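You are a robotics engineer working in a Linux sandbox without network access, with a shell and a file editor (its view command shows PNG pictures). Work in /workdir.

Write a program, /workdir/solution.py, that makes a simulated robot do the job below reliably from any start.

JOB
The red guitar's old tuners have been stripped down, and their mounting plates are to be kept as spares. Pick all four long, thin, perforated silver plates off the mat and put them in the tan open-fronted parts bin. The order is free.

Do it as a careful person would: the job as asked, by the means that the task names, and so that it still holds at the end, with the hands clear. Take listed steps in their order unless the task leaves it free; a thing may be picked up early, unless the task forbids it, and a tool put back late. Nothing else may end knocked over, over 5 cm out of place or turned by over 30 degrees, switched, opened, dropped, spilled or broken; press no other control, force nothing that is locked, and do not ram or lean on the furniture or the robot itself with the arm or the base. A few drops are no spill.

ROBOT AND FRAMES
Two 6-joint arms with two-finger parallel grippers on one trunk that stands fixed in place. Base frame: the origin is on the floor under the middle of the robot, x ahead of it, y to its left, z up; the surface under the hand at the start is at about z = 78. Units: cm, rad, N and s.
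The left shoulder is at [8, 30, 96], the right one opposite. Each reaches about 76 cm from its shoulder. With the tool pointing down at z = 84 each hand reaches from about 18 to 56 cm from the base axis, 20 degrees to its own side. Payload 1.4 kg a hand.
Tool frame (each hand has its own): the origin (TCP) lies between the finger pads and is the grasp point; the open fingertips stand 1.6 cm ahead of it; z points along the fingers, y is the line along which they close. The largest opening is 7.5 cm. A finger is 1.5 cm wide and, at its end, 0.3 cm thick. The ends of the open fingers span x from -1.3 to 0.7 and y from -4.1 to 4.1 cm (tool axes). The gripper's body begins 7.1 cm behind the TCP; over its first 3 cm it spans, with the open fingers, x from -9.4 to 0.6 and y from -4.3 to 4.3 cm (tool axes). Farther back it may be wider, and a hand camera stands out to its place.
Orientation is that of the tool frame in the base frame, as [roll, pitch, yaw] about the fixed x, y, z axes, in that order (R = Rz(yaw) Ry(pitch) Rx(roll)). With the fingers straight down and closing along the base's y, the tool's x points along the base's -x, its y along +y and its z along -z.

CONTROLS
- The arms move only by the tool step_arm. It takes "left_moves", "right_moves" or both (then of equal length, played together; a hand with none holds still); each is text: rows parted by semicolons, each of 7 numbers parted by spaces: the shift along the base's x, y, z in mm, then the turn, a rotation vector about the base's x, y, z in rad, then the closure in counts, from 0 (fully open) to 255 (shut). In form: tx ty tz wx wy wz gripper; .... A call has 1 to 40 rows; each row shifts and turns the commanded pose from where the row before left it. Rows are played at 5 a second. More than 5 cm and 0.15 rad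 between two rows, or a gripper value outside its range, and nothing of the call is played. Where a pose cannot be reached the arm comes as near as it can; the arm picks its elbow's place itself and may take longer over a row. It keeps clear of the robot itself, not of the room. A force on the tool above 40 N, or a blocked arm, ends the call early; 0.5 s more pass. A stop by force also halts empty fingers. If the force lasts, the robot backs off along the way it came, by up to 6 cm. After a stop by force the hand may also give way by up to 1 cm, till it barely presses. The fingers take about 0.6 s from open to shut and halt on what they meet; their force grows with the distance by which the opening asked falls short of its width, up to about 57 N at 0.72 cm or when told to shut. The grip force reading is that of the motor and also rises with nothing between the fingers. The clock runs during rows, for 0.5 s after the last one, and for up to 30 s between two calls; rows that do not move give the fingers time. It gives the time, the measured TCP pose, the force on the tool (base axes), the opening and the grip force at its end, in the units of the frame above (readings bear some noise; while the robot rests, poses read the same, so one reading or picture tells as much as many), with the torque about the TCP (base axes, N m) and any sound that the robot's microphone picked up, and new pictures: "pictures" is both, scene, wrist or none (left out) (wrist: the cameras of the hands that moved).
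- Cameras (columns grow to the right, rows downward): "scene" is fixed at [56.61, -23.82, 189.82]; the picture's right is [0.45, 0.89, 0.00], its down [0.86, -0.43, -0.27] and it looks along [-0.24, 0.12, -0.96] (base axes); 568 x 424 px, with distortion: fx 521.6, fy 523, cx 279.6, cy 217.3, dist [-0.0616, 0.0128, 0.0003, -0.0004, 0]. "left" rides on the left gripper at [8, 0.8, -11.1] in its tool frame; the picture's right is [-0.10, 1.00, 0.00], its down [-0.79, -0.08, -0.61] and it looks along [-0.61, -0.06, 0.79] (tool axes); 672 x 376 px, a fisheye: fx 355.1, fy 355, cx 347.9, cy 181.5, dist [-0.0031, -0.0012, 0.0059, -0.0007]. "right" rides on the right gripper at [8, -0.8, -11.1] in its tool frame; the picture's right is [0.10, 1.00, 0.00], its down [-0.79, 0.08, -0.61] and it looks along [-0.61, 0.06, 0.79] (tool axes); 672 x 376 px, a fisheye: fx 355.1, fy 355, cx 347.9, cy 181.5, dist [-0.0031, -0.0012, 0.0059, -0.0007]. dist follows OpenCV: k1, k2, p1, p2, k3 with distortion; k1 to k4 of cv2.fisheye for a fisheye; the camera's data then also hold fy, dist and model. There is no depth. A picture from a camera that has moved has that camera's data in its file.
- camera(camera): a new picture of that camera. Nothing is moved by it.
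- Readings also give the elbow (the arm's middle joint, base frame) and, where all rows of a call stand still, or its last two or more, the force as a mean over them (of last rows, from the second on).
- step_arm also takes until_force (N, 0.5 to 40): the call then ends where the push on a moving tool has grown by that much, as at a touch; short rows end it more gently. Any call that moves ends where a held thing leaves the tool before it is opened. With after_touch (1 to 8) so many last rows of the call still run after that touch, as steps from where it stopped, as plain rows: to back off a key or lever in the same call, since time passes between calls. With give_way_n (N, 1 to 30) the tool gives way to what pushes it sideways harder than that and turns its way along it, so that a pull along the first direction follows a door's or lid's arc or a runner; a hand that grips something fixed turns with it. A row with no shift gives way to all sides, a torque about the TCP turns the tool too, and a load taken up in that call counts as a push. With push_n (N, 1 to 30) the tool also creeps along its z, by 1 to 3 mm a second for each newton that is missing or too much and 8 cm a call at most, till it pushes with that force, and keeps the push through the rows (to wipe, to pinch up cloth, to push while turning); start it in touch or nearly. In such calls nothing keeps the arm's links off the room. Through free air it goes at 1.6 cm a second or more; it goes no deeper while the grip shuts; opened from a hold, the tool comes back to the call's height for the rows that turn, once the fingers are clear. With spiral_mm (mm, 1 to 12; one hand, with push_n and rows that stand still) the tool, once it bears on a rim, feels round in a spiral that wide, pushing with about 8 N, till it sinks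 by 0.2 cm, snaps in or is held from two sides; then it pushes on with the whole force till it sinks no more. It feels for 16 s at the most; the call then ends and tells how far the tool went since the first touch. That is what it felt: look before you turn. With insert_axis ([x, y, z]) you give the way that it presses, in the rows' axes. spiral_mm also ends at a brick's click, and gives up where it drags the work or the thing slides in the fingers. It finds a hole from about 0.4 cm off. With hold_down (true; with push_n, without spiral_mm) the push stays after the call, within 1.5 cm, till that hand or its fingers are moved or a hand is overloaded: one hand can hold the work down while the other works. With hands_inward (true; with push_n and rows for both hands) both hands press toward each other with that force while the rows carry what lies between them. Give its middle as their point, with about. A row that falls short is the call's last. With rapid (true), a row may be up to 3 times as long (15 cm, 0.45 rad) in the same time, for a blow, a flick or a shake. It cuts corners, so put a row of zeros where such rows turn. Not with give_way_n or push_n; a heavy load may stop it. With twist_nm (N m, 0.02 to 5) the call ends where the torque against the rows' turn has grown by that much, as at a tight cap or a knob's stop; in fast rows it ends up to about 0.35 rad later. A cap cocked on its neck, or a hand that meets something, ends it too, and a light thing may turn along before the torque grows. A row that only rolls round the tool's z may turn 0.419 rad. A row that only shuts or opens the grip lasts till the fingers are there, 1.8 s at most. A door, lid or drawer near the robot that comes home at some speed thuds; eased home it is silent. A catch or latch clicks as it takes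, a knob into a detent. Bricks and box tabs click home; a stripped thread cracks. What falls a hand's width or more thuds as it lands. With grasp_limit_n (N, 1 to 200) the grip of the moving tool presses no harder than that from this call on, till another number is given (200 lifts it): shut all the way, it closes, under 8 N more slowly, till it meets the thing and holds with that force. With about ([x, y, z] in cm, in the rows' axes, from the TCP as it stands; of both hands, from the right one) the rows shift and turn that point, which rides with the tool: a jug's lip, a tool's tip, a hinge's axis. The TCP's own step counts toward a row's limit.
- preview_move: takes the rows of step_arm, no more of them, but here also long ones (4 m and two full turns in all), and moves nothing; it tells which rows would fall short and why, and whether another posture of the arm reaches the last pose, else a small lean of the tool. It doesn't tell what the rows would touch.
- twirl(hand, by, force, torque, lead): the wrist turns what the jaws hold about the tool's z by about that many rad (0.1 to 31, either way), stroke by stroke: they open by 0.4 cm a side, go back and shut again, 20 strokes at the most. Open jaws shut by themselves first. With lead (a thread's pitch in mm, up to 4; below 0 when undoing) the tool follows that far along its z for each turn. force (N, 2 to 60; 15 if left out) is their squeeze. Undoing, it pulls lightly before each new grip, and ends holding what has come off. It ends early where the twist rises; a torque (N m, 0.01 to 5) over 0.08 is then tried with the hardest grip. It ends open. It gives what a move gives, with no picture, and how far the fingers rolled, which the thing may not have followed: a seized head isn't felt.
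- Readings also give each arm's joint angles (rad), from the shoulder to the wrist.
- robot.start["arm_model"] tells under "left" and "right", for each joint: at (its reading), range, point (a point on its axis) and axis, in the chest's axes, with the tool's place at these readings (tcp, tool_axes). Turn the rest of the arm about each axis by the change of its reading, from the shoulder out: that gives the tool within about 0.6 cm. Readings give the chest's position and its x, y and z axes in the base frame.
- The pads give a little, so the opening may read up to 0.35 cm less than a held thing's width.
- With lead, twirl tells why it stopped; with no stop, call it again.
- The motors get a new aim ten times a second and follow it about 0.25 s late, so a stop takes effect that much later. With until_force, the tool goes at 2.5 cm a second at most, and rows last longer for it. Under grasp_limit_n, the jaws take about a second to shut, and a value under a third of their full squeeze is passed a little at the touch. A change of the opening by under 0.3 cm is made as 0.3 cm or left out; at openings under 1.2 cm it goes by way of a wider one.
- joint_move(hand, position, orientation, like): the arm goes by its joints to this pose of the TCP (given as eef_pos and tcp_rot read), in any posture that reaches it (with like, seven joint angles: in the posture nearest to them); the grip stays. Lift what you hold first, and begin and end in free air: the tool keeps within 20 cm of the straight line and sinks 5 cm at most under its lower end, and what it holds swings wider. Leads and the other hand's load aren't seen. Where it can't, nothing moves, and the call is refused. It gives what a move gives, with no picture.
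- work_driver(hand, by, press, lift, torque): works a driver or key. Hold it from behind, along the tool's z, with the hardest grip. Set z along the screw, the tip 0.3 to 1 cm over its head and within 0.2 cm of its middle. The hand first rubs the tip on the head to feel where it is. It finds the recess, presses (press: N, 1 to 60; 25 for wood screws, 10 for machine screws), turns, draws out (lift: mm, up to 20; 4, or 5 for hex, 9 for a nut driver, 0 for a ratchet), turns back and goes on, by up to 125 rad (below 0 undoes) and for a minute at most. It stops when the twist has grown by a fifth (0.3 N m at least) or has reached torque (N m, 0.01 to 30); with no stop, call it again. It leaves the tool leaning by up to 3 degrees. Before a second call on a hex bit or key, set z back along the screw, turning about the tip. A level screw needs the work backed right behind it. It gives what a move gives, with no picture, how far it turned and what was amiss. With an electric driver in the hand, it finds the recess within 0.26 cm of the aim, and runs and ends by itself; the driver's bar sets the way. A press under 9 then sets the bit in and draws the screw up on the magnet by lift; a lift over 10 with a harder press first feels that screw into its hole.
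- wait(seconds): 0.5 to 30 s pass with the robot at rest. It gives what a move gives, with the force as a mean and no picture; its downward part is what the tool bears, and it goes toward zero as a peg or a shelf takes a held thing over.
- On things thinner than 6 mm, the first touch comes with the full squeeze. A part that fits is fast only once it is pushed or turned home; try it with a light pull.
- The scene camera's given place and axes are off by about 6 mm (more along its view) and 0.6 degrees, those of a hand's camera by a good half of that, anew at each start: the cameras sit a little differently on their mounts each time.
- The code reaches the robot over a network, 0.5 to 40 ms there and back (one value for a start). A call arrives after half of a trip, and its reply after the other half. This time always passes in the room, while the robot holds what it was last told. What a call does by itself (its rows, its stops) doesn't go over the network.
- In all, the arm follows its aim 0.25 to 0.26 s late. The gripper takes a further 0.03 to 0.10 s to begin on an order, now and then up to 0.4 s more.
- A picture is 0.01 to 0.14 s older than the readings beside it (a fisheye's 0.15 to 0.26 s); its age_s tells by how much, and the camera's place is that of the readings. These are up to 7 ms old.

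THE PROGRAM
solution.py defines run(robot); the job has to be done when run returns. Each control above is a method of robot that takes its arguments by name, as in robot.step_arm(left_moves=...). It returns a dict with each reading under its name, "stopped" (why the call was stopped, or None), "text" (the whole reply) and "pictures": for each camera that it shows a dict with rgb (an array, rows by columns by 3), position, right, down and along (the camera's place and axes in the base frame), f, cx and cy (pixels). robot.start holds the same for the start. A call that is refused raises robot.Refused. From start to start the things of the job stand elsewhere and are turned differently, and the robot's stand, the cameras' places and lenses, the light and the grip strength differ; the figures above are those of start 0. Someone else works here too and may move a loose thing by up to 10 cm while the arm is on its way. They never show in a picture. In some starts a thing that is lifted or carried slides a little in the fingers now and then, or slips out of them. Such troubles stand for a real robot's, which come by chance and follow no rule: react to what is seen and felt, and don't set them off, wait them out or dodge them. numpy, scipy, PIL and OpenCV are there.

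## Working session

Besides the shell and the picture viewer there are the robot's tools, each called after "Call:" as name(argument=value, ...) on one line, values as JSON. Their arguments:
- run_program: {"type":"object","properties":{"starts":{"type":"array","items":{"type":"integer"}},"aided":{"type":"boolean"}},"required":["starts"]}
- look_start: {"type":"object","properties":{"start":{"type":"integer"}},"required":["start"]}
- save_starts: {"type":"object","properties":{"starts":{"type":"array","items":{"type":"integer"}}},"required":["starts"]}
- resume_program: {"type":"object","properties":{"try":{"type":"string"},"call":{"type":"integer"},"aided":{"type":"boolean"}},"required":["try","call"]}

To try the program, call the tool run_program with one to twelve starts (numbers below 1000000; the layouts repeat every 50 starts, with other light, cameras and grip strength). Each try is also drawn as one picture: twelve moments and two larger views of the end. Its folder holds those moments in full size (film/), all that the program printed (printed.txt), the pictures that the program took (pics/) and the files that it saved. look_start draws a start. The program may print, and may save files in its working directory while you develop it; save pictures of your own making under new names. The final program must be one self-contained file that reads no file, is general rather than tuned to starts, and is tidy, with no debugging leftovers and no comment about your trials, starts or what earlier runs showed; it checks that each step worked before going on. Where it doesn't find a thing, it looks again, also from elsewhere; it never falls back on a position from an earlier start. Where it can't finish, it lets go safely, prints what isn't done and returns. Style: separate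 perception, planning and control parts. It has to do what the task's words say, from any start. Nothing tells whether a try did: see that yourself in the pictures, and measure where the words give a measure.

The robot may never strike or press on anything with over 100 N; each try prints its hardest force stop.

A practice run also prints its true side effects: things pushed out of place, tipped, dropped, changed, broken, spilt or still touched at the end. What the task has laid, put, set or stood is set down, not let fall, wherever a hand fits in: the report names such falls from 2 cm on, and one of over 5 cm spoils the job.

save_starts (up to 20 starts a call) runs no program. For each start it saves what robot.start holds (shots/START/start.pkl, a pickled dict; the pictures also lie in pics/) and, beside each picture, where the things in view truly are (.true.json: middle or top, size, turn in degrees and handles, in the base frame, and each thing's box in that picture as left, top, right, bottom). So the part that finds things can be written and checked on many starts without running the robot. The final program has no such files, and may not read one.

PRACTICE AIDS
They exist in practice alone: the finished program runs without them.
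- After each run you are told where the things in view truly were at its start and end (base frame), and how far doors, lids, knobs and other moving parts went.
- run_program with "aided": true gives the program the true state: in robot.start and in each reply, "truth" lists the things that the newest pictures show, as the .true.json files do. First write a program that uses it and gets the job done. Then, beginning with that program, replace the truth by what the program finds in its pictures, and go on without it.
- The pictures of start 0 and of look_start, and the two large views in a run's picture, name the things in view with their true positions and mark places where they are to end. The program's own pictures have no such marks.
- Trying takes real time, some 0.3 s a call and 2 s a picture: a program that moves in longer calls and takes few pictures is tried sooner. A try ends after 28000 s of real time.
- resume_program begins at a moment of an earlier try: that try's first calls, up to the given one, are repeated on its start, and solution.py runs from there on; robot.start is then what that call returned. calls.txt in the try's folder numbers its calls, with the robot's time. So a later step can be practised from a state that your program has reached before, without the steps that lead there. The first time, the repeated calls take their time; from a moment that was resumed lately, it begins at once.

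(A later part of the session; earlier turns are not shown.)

Call:
run_program(starts=[20,21,22,23,24,25,26,27,28,29])

```text
start 20: the program ran to its end; ended at 251 s after 98 calls; force stops 0; side effects: none; picture: runs/027_start20/film.png
truly, at the start (base frame, cm): tuner plate middle [59.1, -22.6, 78.2], turned 170.0 degrees; parts bin middle [55.9, -4.5, 84.2], turned -76.0 degrees; tuner plate middle [38.5, -17.3, 78.2], turned 106.0 degrees; tuner plate middle [54.0, 23.0, 78.2], turned -17.0 degrees; tuner plate middle [37.7, 24.6, 78.2], turned 26.0 degrees; stock tuner middle [60.5, -7.6, 79.5], turned 168.0 degrees; steel parts dish middle [71.0, 27.0, 80.1], turned -90.0 degrees; stock tuner key middle [59.4, -5.5, 79.6], turned to 0.0 degrees (shut 0.0, open 360.0); stock tuner middle [59.2, -2.3, 79.5], turned 159.0 degrees; stock tuner middle [64.6, -6.5, 79.5], turned -174.0 degrees; stock tuner key middle [62.9, -4.9, 79.6], turned to 0.0 degrees (shut 0.0, open 360.0); stock tuner key middle [58.4, -0.1, 79.6], turned to 0.0 degrees (shut 0.0, open 360.0); stock tuner middle [63.3, -1.2, 79.5], turned 177.0 degrees; stock tuner key middle [61.8, 0.6, 79.6], turned to 0.0 degrees (shut 0.0, open 360.0); polishing cloth middle [69.0, 53.0, 78.7], its own corners [[60.2, 58.3, 78.3], [62.1, 44.8, 78.6], [77.9, 46.7, 78.7], [75.8, 61.5, 78.4]], 95% lying open; red guitar low E-string tuning key middle [74.3, -46.4, 85.0], turned to 0.0 degrees (shut 0.0, open 360.0)
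truly, at the end (base frame, cm): tuner plate middle [52.6, -6.8, 78.6], turned -167.0 degrees; parts bin middle [55.9, -4.5, 84.2], turned -76.0 degrees; tuner plate middle [51.9, -3.8, 78.6], turned 12.0 degrees; tuner plate middle [52.6, -5.8, 78.8], turned 11.0 degrees; tuner plate middle [52.7, -7.0, 79.2], turned 12.0 degrees; red guitar's saddle middle [39.7, -99.8, 88.3], turned -128.0 degrees
truly, parts that move: stock tuner key turns from 0 (shut) to 360 (open) degrees: 0 at the start, 0 to 0 on the way, 0 at the end; stock tuner key turns from 0 (shut) to 360 (open) degrees: 0 at the start, 0 to 0 on the way, 0 at the end; stock tuner key turns from 0 (shut) to 360 (open) degrees: 0 at the start, 0 to 0 on the way, 0 at the end; stock tuner key turns from 0 (shut) to 360 (open) degrees: 0 at the start, 0 to 0 on the way, 0 at the end; red guitar low E-string tuning key turns from 0 (shut) to 360 (open) degrees: 0 at the start, 0 to 0 on the way, 0 at the end; red guitar A-string tuning key turns from 0 (shut) to 360 (open) degrees: 0 at the start, 0 to 0 on the way, 0 at the end; red guitar D-string tuning key turns from 0 (shut) to 360 (open) degrees: 0 at the start, 0 to 0 on the way, 0 at the end; stock tuner post turns from 0 (shut) to 360 (open) degrees: 0 at the start, 0 to 0 on the way, 0 at the end
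All four plates were laid in the bin, and none is left on the mat.

start 21: the program ran to its end; ended at 332 s after 131 calls; force stops 0; side effects: none; picture: runs/027_start21/film.png
truly, at the start (base frame, cm): tuner plate middle [60.8, -16.5, 78.2], turned 157.0 degrees; parts bin middle [57.6, 2.7, 84.2], turned 97.0 degrees; tuner plate middle [36.8, -13.4, 78.2], turned 125.0 degrees; tuner plate middle [64.7, 17.0, 78.2], turned 17.0 degrees; tuner plate middle [48.4, 17.8, 78.2], turned 15.0 degrees; stock tuner middle [49.2, 5.7, 79.5], turned 0.0 degrees; stock tuner middle [53.4, 6.3, 79.5], turned -18.0 degrees; stock tuner key middle [50.7, 3.9, 79.6], turned to 0.0 degrees (shut 0.0, open 360.0); stock tuner key middle [54.2, 4.1, 79.6], turned to 0.0 degrees (shut 0.0, open 360.0); stock tuner key middle [51.1, -1.7, 79.6], turned to 0.0 degrees (shut 0.0, open 360.0); steel parts dish middle [71.0, 32.0, 80.1], turned -90.0 degrees; stock tuner middle [49.9, 0.2, 79.5], turned -9.0 degrees; stock tuner key middle [54.6, -1.4, 79.6], turned to 0.0 degrees (shut 0.0, open 360.0); stock tuner middle [54.1, 0.9, 79.5], turned -27.0 degrees; red guitar low E-string tuning key middle [74.3, -41.4, 85.0], turned to 0.0 degrees (shut 0.0, open 360.0); red guitar A-string tuning key middle [76.5, -38.3, 84.5], turned to 0.0 degrees (shut 0.0, open 360.0)
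truly, at the end (base frame, cm): tuner plate middle [62.7, 3.0, 78.9], turned 3.0 degrees; parts bin middle [57.6, 2.7, 84.2], turned 97.0 degrees; tuner plate middle [62.3, 2.1, 78.8], turned -180.0 degrees; tuner plate middle [62.5, 4.3, 78.9], turned 5.0 degrees; tuner plate middle [63.0, 1.4, 78.6], turned 3.0 degrees; red guitar's saddle middle [39.7, -94.8, 88.3], turned -128.0 degrees; red cutaway guitar middle [59.2, -69.4, 83.3], turned -128.0 degrees
truly, parts that move: stock tuner key turns from 0 (shut) to 360 (open) degrees: 0 at the start, 0 to 0 on the way, 0 at the end; stock tuner key turns from 0 (shut) to 360 (open) degrees: 0 at the start, 0 to 0 on the way, 0 at the end; stock tuner key turns from 0 (shut) to 360 (open) degrees: 0 at the start, 0 to 0 on the way, 0 at the end; stock tuner key turns from 0 (shut) to 360 (open) degrees: 0 at the start, 0 to 0 on the way, 0 at the end; red guitar low E-string tuning key turns from 0 (shut) to 360 (open) degrees: 0 at the start, 0 to 0 on the way, 0 at the end; red guitar A-string tuning key turns from 0 (shut) to 360 (open) degrees: 0 at the start, 0 to 0 on the way, 0 at the end; low E tuner turns from -1 (shut) to 1 (open) degrees: -0 at the start, -0 to -0 on the way, -0 at the end; low E string post turns from 0 (shut) to 360 (open) degrees: -0 at the start, -0 to -0 on the way, -0 at the end
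All four plates were laid in the bin, and none is left on the mat.

start 22: the program ran to its end; ended at 304 s after 126 calls; force stops 0; side effects: none; picture: runs/027_start22/film.png
truly, at the start (base frame, cm): tuner plate middle [55.2, -15.6, 78.2], turned -168.0 degrees; parts bin middle [52.3, -1.0, 84.2], turned -97.0 degrees; tuner plate middle [31.0, -13.6, 78.2], turned -62.0 degrees; tuner plate middle [50.0, 20.1, 78.2], turned 87.0 degrees; tuner plate middle [33.1, 34.3, 78.2], turned -65.0 degrees; steel parts dish middle [66.0, 32.0, 80.1], turned -90.0 degrees; stock tuner middle [55.5, -5.5, 79.5], turned 147.0 degrees; red guitar low E-string tuning key middle [69.3, -41.4, 85.0], turned to 0.0 degrees (shut 0.0, open 360.0); stock tuner middle [59.7, -6.0, 79.5], turned 165.0 degrees; stock tuner key middle [55.2, -3.2, 79.6], turned to 0.0 degrees (shut 0.0, open 360.0); red guitar A-string tuning key middle [71.5, -38.3, 84.5], turned to 0.0 degrees (shut 0.0, open 360.0); stock tuner key middle [58.7, -3.9, 79.6], turned to 0.0 degrees (shut 0.0, open 360.0); stock tuner key middle [56.2, 2.2, 79.6], turned to 0.0 degrees (shut 0.0, open 360.0); low E tuner middle [71.6, -42.6, 85.0], turned to -0.0 degrees (shut -1.0, open 1.0); low E string post middle [72.1, -42.2, 86.7], turned to -0.0 degrees (shut 0.0, open 360.0); red guitar D-string tuning key middle [73.7, -35.2, 83.9], turned to 0.0 degrees (shut 0.0, open 360.0)
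truly, at the end (base frame, cm): tuner plate middle [48.6, -1.4, 78.9], turned 173.0 degrees; parts bin middle [52.3, -1.0, 84.2], turned -97.0 degrees; tuner plate middle [49.1, 1.0, 78.6], turned -10.0 degrees; tuner plate middle [48.6, -2.4, 78.6], turned 174.0 degrees; tuner plate middle [48.5, 0.8, 78.9], turned 170.0 degrees; red guitar's saddle middle [34.7, -94.8, 88.3], turned -128.0 degrees; red cutaway guitar middle [54.2, -69.4, 83.3], turned -128.0 degrees
truly, parts that move: red guitar low E-string tuning key turns from 0 (shut) to 360 (open) degrees: 0 at the start, 0 to 0 on the way, 0 at the end; stock tuner key turns from 0 (shut) to 360 (open) degrees: 0 at the start, 0 to 0 on the way, 0 at the end; red guitar A-string tuning key turns from 0 (shut) to 360 (open) degrees: 0 at the start, 0 to 0 on the way, 0 at the end; stock tuner key turns from 0 (shut) to 360 (open) degrees: 0 at the start, 0 to 0 on the way, 0 at the end; stock tuner key turns from 0 (shut) to 360 (open) degrees: 0 at the start, 0 to 0 on the way, 0 at the end; low E tuner turns from -1 (shut) to 1 (open) degrees: -0 at the start, -0 to -0 on the way, -0 at the end; low E string post turns from 0 (shut) to 360 (open) degrees: -0 at the start, -0 to -0 on the way, -0 at the end; red guitar D-string tuning key turns from 0 (shut) to 360 (open) degrees: 0 at the start, 0 to 0 on the way, 0 at the end
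left hand: the plate isn't where it was
right hand: the plate has left the fingers
All four plates were laid in the bin, and none is left on the mat.

start 23: the program ran to its end; ended at 486 s after 200 calls; force stops 0; side effects: none; picture: runs/027_start23/film.png
truly, at the start (base frame, cm): tuner plate middle [57.5, -11.0, 78.2], turned -31.0 degrees; parts bin middle [50.5, 8.8, 84.2], turned 103.0 degrees; tuner plate middle [42.3, -9.6, 78.2], turned -131.0 degrees; tuner plate middle [37.9, 25.2, 78.2], turned -146.0 degrees; tuner plate middle [28.6, 16.6, 78.2], turned -101.0 degrees; stock tuner middle [41.8, 10.9, 79.5], turned 5.0 degrees; stock tuner middle [45.9, 11.9, 79.5], turned -13.0 degrees; stock tuner key middle [43.5, 9.3, 79.6], turned to 0.0 degrees (shut 0.0, open 360.0); stock tuner key middle [47.0, 9.9, 79.6], turned to 0.0 degrees (shut 0.0, open 360.0); stock tuner middle [43.1, 5.6, 79.5], turned -4.0 degrees; stock tuner middle [47.2, 6.6, 79.5], turned -22.0 degrees; stock tuner key middle [44.5, 3.8, 79.6], turned to 0.0 degrees (shut 0.0, open 360.0); stock tuner key middle [47.9, 4.4, 79.6], turned to 0.0 degrees (shut 0.0, open 360.0); steel parts dish middle [66.0, 37.0, 80.1], turned -90.0 degrees; red guitar low E-string tuning key middle [69.3, -36.4, 85.0], turned to 0.0 degrees (shut 0.0, open 360.0); red guitar A-string tuning key middle [71.5, -33.3, 84.5], turned to 0.0 degrees (shut 0.0, open 360.0)
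truly, at the end (base frame, cm): tuner plate middle [54.3, 10.9, 78.9], turned -168.0 degrees; parts bin middle [50.5, 8.8, 84.2], turned 103.0 degrees; tuner plate middle [55.5, 9.9, 78.8], turned 9.0 degrees; tuner plate middle [55.5, 7.6, 78.8], turned -170.0 degrees; tuner plate middle [55.3, 8.4, 78.6], turned 8.0 degrees; red guitar's saddle middle [34.7, -89.8, 88.3], turned -128.0 degrees; red cutaway guitar middle [54.2, -64.4, 83.3], turned -128.0 degrees
truly, parts that move: stock tuner key turns from 0 (shut) to 360 (open) degrees: 0 at the start, 0 to 0 on the way, 0 at the end; stock tuner key turns from 0 (shut) to 360 (open) degrees: 0 at the start, 0 to 0 on the way, 0 at the end; stock tuner key turns from 0 (shut) to 360 (open) degrees: 0 at the start, 0 to 0 on the way, 0 at the end; stock tuner key turns from 0 (shut) to 360 (open) degrees: 0 at the start, 0 to 0 on the way, 0 at the end; red guitar low E-string tuning key turns from 0 (shut) to 360 (open) degrees: 0 at the start, 0 to 0 on the way, 0 at the end; red guitar A-string tuning key turns from 0 (shut) to 360 (open) degrees: 0 at the start, 0 to 0 on the way, 0 at the end; low E tuner turns from -1 (shut) to 1 (open) degrees: -0 at the start, -0 to -0 on the way, -0 at the end; low E string post turns from 0 (shut) to 360 (open) degrees: -0 at the start, -0 to -0 on the way, -0 at the end
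left hand: the plate isn't where it was
left hand: the plate has left the fingers
left hand: the plate has left the fingers
All four plates were laid in the bin, and none is left on the mat.

start 24: the program ran to its end; ended at 303 s after 118 calls; force stops 0; side effects: none; picture: runs/027_start24/film.png
truly, at the start (base frame, cm): tuner plate middle [56.0, -15.4, 78.2], turned 165.0 degrees; parts bin middle [45.7, 5.2, 84.2], turned 95.0 degrees; tuner plate middle [31.5, -15.4, 78.2], turned 3.0 degrees; tuner plate middle [56.9, 21.2, 78.2], turned -9.0 degrees; tuner plate middle [40.7, 28.5, 78.2], turned 68.0 degrees; stock tuner middle [41.6, 8.9, 79.5], turned -21.0 degrees; stock tuner middle [37.4, 8.5, 79.5], turned -3.0 degrees; steel parts dish middle [66.0, 32.0, 80.1], turned -90.0 degrees; stock tuner middle [42.1, 3.5, 79.5], turned -30.0 degrees; stock tuner middle [37.9, 3.1, 79.5], turned -12.0 degrees; red guitar low E-string tuning key middle [69.3, -41.4, 85.0], turned to 0.0 degrees (shut 0.0, open 360.0); red guitar A-string tuning key middle [71.5, -38.3, 84.5], turned to 0.0 degrees (shut 0.0, open 360.0); low E tuner middle [71.6, -42.6, 85.0], turned to -0.0 degrees (shut -1.0, open 1.0); low E string post middle [72.1, -42.2, 86.7], turned to -0.0 degrees (shut 0.0, open 360.0); red guitar D-string tuning key middle [73.7, -35.2, 83.9], turned to 0.0 degrees (shut 0.0, open 360.0); A tuner middle [73.9, -39.5, 84.4], turned to -0.0 degrees (shut -1.0, open 1.0)
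truly, at the end (base frame, cm): tuner plate middle [51.0, 4.5, 78.9], turned -169.0 degrees; parts bin middle [45.7, 5.2, 84.2], turned 95.0 degrees; tuner plate middle [50.0, 6.9, 78.6], turned 3.0 degrees; tuner plate middle [50.0, 3.5, 78.6], turned 3.0 degrees; tuner plate middle [50.0, 6.8, 79.0], turned 2.0 degrees; red guitar's saddle middle [34.7, -94.8, 88.3], turned -128.0 degrees; red cutaway guitar middle [54.2, -69.4, 83.3], turned -128.0 degrees
truly, parts that move: red guitar low E-string tuning key turns from 0 (shut) to 360 (open) degrees: 0 at the start, 0 to 0 on the way, 0 at the end; red guitar A-string tuning key turns from 0 (shut) to 360 (open) degrees: 0 at the start, 0 to 0 on the way, 0 at the end; low E tuner turns from -1 (shut) to 1 (open) degrees: -0 at the start, -0 to -0 on the way, -0 at the end; low E string post turns from 0 (shut) to 360 (open) degrees: -0 at the start, -0 to -0 on the way, -0 at the end; red guitar D-string tuning key turns from 0 (shut) to 360 (open) degrees: 0 at the start, 0 to 0 on the way, 0 at the end; A tuner turns from -1 (shut) to 1 (open) degrees: -0 at the start, -0 to -0 on the way, -0 at the end; A string post turns from 0 (shut) to 360 (open) degrees: -0 at the start, -0 to -0 on the way, -0 at the end; D tuner turns from -1 (shut) to 1 (open) degrees: -0 at the start, -0 to -0 on the way, -0 at the end
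left hand: the plate isn't where it was
All four plates were laid in the bin, and none is left on the mat.

start 25: the program ran to its end; ended at 235 s after 101 calls; force stops 0; side effects: none; picture: runs/027_start25/film.png
truly, at the start (base frame, cm): tuner plate middle [57.2, -10.7, 78.2], turned 34.0 degrees; parts bin middle [41.4, 8.0, 84.2], turned -84.0 degrees; tuner plate middle [40.4, -10.0, 78.2], turned 154.0 degrees; tuner plate middle [51.0, 25.2, 78.2], turned 56.0 degrees; tuner plate middle [39.8, 26.1, 78.2], turned -121.0 degrees; stock tuner key middle [44.5, 12.0, 79.6], turned to 0.0 degrees (shut 0.0, open 360.0); stock tuner key middle [48.0, 12.3, 79.6], turned to 0.0 degrees (shut 0.0, open 360.0); stock tuner middle [45.0, 9.8, 79.5], turned 151.0 degrees; stock tuner middle [49.2, 10.3, 79.5], turned 169.0 degrees; stock tuner key middle [44.7, 6.5, 79.6], turned to 0.0 degrees (shut 0.0, open 360.0); stock tuner key middle [48.3, 6.6, 79.6], turned to 0.0 degrees (shut 0.0, open 360.0); stock tuner middle [45.6, 4.3, 79.5], turned 160.0 degrees; stock tuner middle [49.7, 4.8, 79.5], turned 178.0 degrees; steel parts dish middle [71.0, 37.0, 80.1], turned -90.0 degrees; red guitar low E-string tuning key middle [74.3, -36.4, 85.0], turned to 0.0 degrees (shut 0.0, open 360.0); red guitar A-string tuning key middle [76.5, -33.3, 84.5], turned to 0.0 degrees (shut 0.0, open 360.0)
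truly, at the end (base frame, cm): tuner plate middle [37.5, 6.4, 78.6], turned 5.0 degrees; parts bin middle [41.4, 8.0, 84.2], turned -84.0 degrees; tuner plate middle [37.4, 8.6, 78.8], turned -176.0 degrees; tuner plate middle [37.3, 6.6, 79.0], turned 8.0 degrees; tuner plate middle [36.8, 9.6, 78.6], turned 180.0 degrees; red guitar's saddle middle [39.7, -89.8, 88.3], turned -128.0 degrees; red cutaway guitar middle [59.2, -64.4, 83.3], turned -128.0 degrees
truly, parts that move: stock tuner key turns from 0 (shut) to 360 (open) degrees: 0 at the start, 0 to 0 on the way, 0 at the end; stock tuner key turns from 0 (shut) to 360 (open) degrees: 0 at the start, 0 to 0 on the way, 0 at the end; stock tuner key turns from 0 (shut) to 360 (open) degrees: 0 at the start, 0 to 0 on the way, 0 at the end; stock tuner key turns from 0 (shut) to 360 (open) degrees: 0 at the start, 0 to 0 on the way, 0 at the end; red guitar low E-string tuning key turns from 0 (shut) to 360 (open) degrees: 0 at the start, 0 to 0 on the way, 0 at the end; red guitar A-string tuning key turns from 0 (shut) to 360 (open) degrees: 0 at the start, 0 to 0 on the way, 0 at the end; low E tuner turns from -1 (shut) to 1 (open) degrees: -0 at the start, -0 to -0 on the way, -0 at the end; low E string post turns from 0 (shut) to 360 (open) degrees: -0 at the start, -0 to -0 on the way, -0 at the end
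All four plates were laid in the bin, and none is left on the mat.

start 26: the program ran to its end; ended at 241 s after 102 calls; force stops 0; side effects: none; picture: runs/027_start26/film.png
truly, at the start (base frame, cm): tuner plate middle [58.2, -18.2, 78.2], turned 70.0 degrees; parts bin middle [44.9, -1.5, 84.2], turned 93.0 degrees; tuner plate middle [33.3, -20.3, 78.2], turned -124.0 degrees; tuner plate middle [51.3, 24.6, 78.2], turned 99.0 degrees; tuner plate middle [40.3, 24.4, 78.2], turned -109.0 degrees; stock tuner key middle [38.1, -5.4, 79.6], turned to 0.0 degrees (shut 0.0, open 360.0); stock tuner key middle [41.6, -5.3, 79.6], turned to 0.0 degrees (shut 0.0, open 360.0); steel parts dish middle [66.0, 27.0, 80.1], turned -90.0 degrees; stock tuner middle [41.0, 2.4, 79.5], turned -23.0 degrees; stock tuner middle [36.8, 2.2, 79.5], turned -5.0 degrees; stock tuner middle [37.0, -3.3, 79.5], turned -14.0 degrees; stock tuner middle [41.2, -3.0, 79.5], turned -32.0 degrees; stock tuner key middle [38.1, 0.3, 79.6], turned to 0.0 degrees (shut 0.0, open 360.0); stock tuner key middle [41.7, 0.2, 79.6], turned to 0.0 degrees (shut 0.0, open 360.0); red guitar low E-string tuning key middle [69.3, -46.4, 85.0], turned to 0.0 degrees (shut 0.0, open 360.0); red guitar A-string tuning key middle [71.5, -43.3, 84.5], turned to 0.0 degrees (shut 0.0, open 360.0)
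truly, at the end (base frame, cm): tuner plate middle [49.6, -0.5, 79.1], turned 5.0 degrees; parts bin middle [44.9, -1.5, 84.2], turned 93.0 degrees; tuner plate middle [49.9, -1.9, 79.2], turned -178.0 degrees; tuner plate middle [49.6, -2.8, 78.6], turned -177.0 degrees; tuner plate middle [49.6, -1.7, 78.8], turned -179.0 degrees; red cutaway guitar middle [54.2, -74.4, 83.3], turned -128.0 degrees
truly, parts that move: stock tuner key turns from 0 (shut) to 360 (open) degrees: 0 at the start, 0 to 0 on the way, 0 at the end; stock tuner key turns from 0 (shut) to 360 (open) degrees: 0 at the start, 0 to 0 on the way, 0 at the end; stock tuner key turns from 0 (shut) to 360 (open) degrees: 0 at the start, 0 to 0 on the way, 0 at the end; stock tuner key turns from 0 (shut) to 360 (open) degrees: 0 at the start, 0 to 0 on the way, 0 at the end; red guitar low E-string tuning key turns from 0 (shut) to 360 (open) degrees: 0 at the start, 0 to 0 on the way, 0 at the end; red guitar A-string tuning key turns from 0 (shut) to 360 (open) degrees: 0 at the start, 0 to 0 on the way, 0 at the end; red guitar D-string tuning key turns from 0 (shut) to 360 (open) degrees: 0 at the start, 0 to 0 on the way, 0 at the end; stock tuner post turns from 0 (shut) to 360 (open) degrees: 0 at the start, 0 to 0 on the way, 0 at the end
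All four plates were laid in the bin, and none is left on the mat.

start 27: the program ran to its end; ended at 247 s after 103 calls; force stops 0; side effects: none; picture: runs/027_start27/film.png
truly, at the start (base frame, cm): tuner plate middle [58.7, -7.2, 78.2], turned -143.0 degrees; parts bin middle [47.9, 14.2, 84.2], turned -88.0 degrees; tuner plate middle [36.2, -9.0, 78.2], turned -133.0 degrees; tuner plate middle [43.7, 36.9, 78.2], turned -87.0 degrees; tuner plate middle [36.6, 38.5, 78.2], turned 65.0 degrees; stock tuner key middle [51.2, 18.0, 79.6], turned to 0.0 degrees (shut 0.0, open 360.0); stock tuner middle [51.6, 15.7, 79.5], turned 147.0 degrees; stock tuner key middle [54.8, 18.0, 79.6], turned to 0.0 degrees (shut 0.0, open 360.0); stock tuner key middle [51.1, 12.5, 79.6], turned to 0.0 degrees (shut 0.0, open 360.0); stock tuner middle [55.8, 15.9, 79.5], turned 166.0 degrees; stock tuner middle [51.8, 10.3, 79.5], turned 157.0 degrees; stock tuner key middle [54.7, 12.4, 79.6], turned to 0.0 degrees (shut 0.0, open 360.0); stock tuner middle [56.0, 10.5, 79.5], turned 175.0 degrees; steel parts dish middle [66.0, 37.0, 80.1], turned -90.0 degrees; red guitar low E-string tuning key middle [69.3, -36.4, 85.0], turned to 0.0 degrees (shut 0.0, open 360.0); red guitar A-string tuning key middle [71.5, -33.3, 84.5], turned to 0.0 degrees (shut 0.0, open 360.0)
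truly, at the end (base frame, cm): tuner plate middle [43.9, 13.2, 78.8], turned -177.0 degrees; parts bin middle [47.9, 14.2, 84.2], turned -88.0 degrees; tuner plate middle [43.6, 16.3, 78.8], turned -165.0 degrees; tuner plate middle [43.1, 16.7, 78.6], turned 15.0 degrees; tuner plate middle [43.6, 12.6, 78.6], turned 2.0 degrees; red guitar's saddle middle [34.7, -89.8, 88.3], turned -128.0 degrees; red cutaway guitar middle [54.2, -64.4, 83.3], turned -128.0 degrees
truly, parts that move: stock tuner key turns from 0 (shut) to 360 (open) degrees: 0 at the start, 0 to 0 on the way, 0 at the end; stock tuner key turns from 0 (shut) to 360 (open) degrees: 0 at the start, 0 to 0 on the way, 0 at the end; stock tuner key turns from 0 (shut) to 360 (open) degrees: 0 at the start, 0 to 0 on the way, 0 at the end; stock tuner key turns from 0 (shut) to 360 (open) degrees: 0 at the start, 0 to 0 on the way, 0 at the end; red guitar low E-string tuning key turns from 0 (shut) to 360 (open) degrees: 0 at the start, 0 to 0 on the way, 0 at the end; red guitar A-string tuning key turns from 0 (shut) to 360 (open) degrees: 0 at the start, 0 to 0 on the way, 0 at the end; low E tuner turns from -1 (shut) to 1 (open) degrees: -0 at the start, -0 to -0 on the way, -0 at the end; low E string post turns from 0 (shut) to 360 (open) degrees: -0 at the start, -0 to -0 on the way, -0 at the end
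All four plates were laid in the bin, and none is left on the mat.

start 28: the program ran to its end; ended at 249 s after 96 calls; force stops 0; side effects: none; picture: runs/027_start28/film.png
truly, at the start (base frame, cm): tuner plate middle [42.7, -17.0, 78.2], turned 168.0 degrees; parts bin middle [46.0, 2.0, 84.2], turned 56.0 degrees; tuner plate middle [25.5, -11.7, 78.2], turned 133.0 degrees; tuner plate middle [43.2, 26.2, 78.2], turned -54.0 degrees; tuner plate middle [26.2, 26.9, 78.2], turned -72.0 degrees; stock tuner middle [41.7, 9.8, 79.5], turned -42.0 degrees; steel parts dish middle [61.0, 32.0, 80.1], turned -90.0 degrees; stock tuner key middle [41.6, 7.5, 79.6], turned to 0.0 degrees (shut 0.0, open 360.0); stock tuner middle [45.2, 7.5, 79.5], turned -60.0 degrees; stock tuner middle [38.6, 5.3, 79.5], turned -51.0 degrees; stock tuner key middle [44.4, 5.3, 79.6], turned to 0.0 degrees (shut 0.0, open 360.0); red guitar low E-string tuning key middle [64.3, -41.4, 85.0], turned to 0.0 degrees (shut 0.0, open 360.0); red guitar A-string tuning key middle [66.5, -38.3, 84.5], turned to 0.0 degrees (shut 0.0, open 360.0); stock tuner key middle [38.2, 3.0, 79.6], turned to 0.0 degrees (shut 0.0, open 360.0); stock tuner middle [42.1, 3.0, 79.5], turned -69.0 degrees; red guitar D-string tuning key middle [68.7, -35.2, 83.9], turned to 0.0 degrees (shut 0.0, open 360.0)
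truly, at the end (base frame, cm): tuner plate middle [49.5, -0.5, 78.6], turned -39.0 degrees; parts bin middle [46.0, 2.0, 84.2], turned 56.0 degrees; tuner plate middle [50.5, 0.5, 78.8], turned -33.0 degrees; tuner plate middle [49.1, -2.0, 78.8], turned -40.0 degrees; tuner plate middle [50.8, 0.0, 79.2], turned -33.0 degrees; red cutaway guitar middle [49.2, -69.4, 83.3], turned -128.0 degrees; red guitar's saddle middle [29.7, -94.8, 88.3], turned -128.0 degrees
truly, parts that move: stock tuner key turns from 0 (shut) to 360 (open) degrees: 0 at the start, 0 to 0 on the way, 0 at the end; stock tuner key turns from 0 (shut) to 360 (open) degrees: 0 at the start, 0 to 0 on the way, 0 at the end; red guitar low E-string tuning key turns from 0 (shut) to 360 (open) degrees: 0 at the start, 0 to 0 on the way, 0 at the end; red guitar A-string tuning key turns from 0 (shut) to 360 (open) degrees: 0 at the start, 0 to 0 on the way, 0 at the end; stock tuner key turns from 0 (shut) to 360 (open) degrees: 0 at the start, 0 to 0 on the way, 0 at the end; red guitar D-string tuning key turns from 0 (shut) to 360 (open) degrees: 0 at the start, 0 to 0 on the way, 0 at the end; low E tuner turns from -1 (shut) to 1 (open) degrees: -0 at the start, -0 to -0 on the way, -0 at the end; low E string post turns from 0 (shut) to 360 (open) degrees: -0 at the start, -0 to -0 on the way, -0 at the end
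All four plates were laid in the bin, and none is left on the mat.

start 29: the program ran to its end; ended at 234 s after 104 calls; force stops 0; side effects: none; picture: runs/027_start29/film.png
truly, at the start (base frame, cm): tuner plate middle [49.6, -14.4, 78.2], turned 50.0 degrees; parts bin middle [46.0, 0.3, 84.2], turned 86.0 degrees; tuner plate middle [36.9, -14.9, 78.2], turned 24.0 degrees; tuner plate middle [48.8, 30.8, 78.2], turned -90.0 degrees; tuner plate middle [30.3, 31.9, 78.2], turned 101.0 degrees; stock tuner middle [38.3, 4.8, 79.5], turned -11.0 degrees; stock tuner middle [42.5, 4.6, 79.5], turned -29.0 degrees; steel parts dish middle [66.0, 32.0, 80.1], turned -90.0 degrees; stock tuner key middle [42.3, -3.2, 79.6], turned to 0.0 degrees (shut 0.0, open 360.0); stock tuner key middle [38.8, -2.8, 79.6], turned to 0.0 degrees (shut 0.0, open 360.0); stock tuner key middle [39.5, 2.8, 79.6], turned to 0.0 degrees (shut 0.0, open 360.0); stock tuner key middle [43.0, 2.3, 79.6], turned to 0.0 degrees (shut 0.0, open 360.0); stock tuner middle [42.2, -0.8, 79.5], turned -38.0 degrees; stock tuner middle [38.0, -0.6, 79.5], turned -20.0 degrees; red guitar low E-string tuning key middle [69.3, -41.4, 85.0], turned to 0.0 degrees (shut 0.0, open 360.0); red guitar A-string tuning key middle [71.5, -38.3, 84.5], turned to 0.0 degrees (shut 0.0, open 360.0)
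truly, at the end (base frame, cm): tuner plate middle [50.8, 2.1, 79.1], turned 2.0 degrees; parts bin middle [46.0, 0.3, 84.2], turned 86.0 degrees; tuner plate middle [50.3, 0.4, 79.2], turned -4.0 degrees; tuner plate middle [51.1, -0.9, 78.6], turned 177.0 degrees; tuner plate middle [51.0, 0.5, 78.8], turned 176.0 degrees; red cutaway guitar middle [54.2, -69.4, 83.3], turned -128.0 degrees
truly, parts that move: stock tuner key turns from 0 (shut) to 360 (open) degrees: 0 at the start, 0 to 0 on the way, 0 at the end; stock tuner key turns from 0 (shut) to 360 (open) degrees: 0 at the start, 0 to 0 on the way, 0 at the end; stock tuner key turns from 0 (shut) to 360 (open) degrees: 0 at the start, 0 to 0 on the way, 0 at the end; stock tuner key turns from 0 (shut) to 360 (open) degrees: 0 at the start, 0 to 0 on the way, 0 at the end; red guitar low E-string tuning key turns from 0 (shut) to 360 (open) degrees: 0 at the start, 0 to 0 on the way, 0 at the end; red guitar A-string tuning key turns from 0 (shut) to 360 (open) degrees: 0 at the start, 0 to 0 on the way, 0 at the end; low E tuner turns from -1 (shut) to 1 (open) degrees: -0 at the start, -0 to -0 on the way, -0 at the end; low E string post turns from 0 (shut) to 360 (open) degrees: -0 at the start, -0 to -0 on the way, -0 at the end
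All four plates were laid in the bin, and none is left on the mat.
```

```bash
cd /workdir; md5sum solution.py; wc -l solution.py; ls runs | tail -15
```

```text
fb8598f1c8932e27706eca68b1229673  solution.py
1691 solution.py
025_start157
025_start166
026_start153
026_start159
026_start163
027_start20
027_start21
027_start22
027_start23
027_start24
027_start25
027_start26
027_start27
027_start28
027_start29
```

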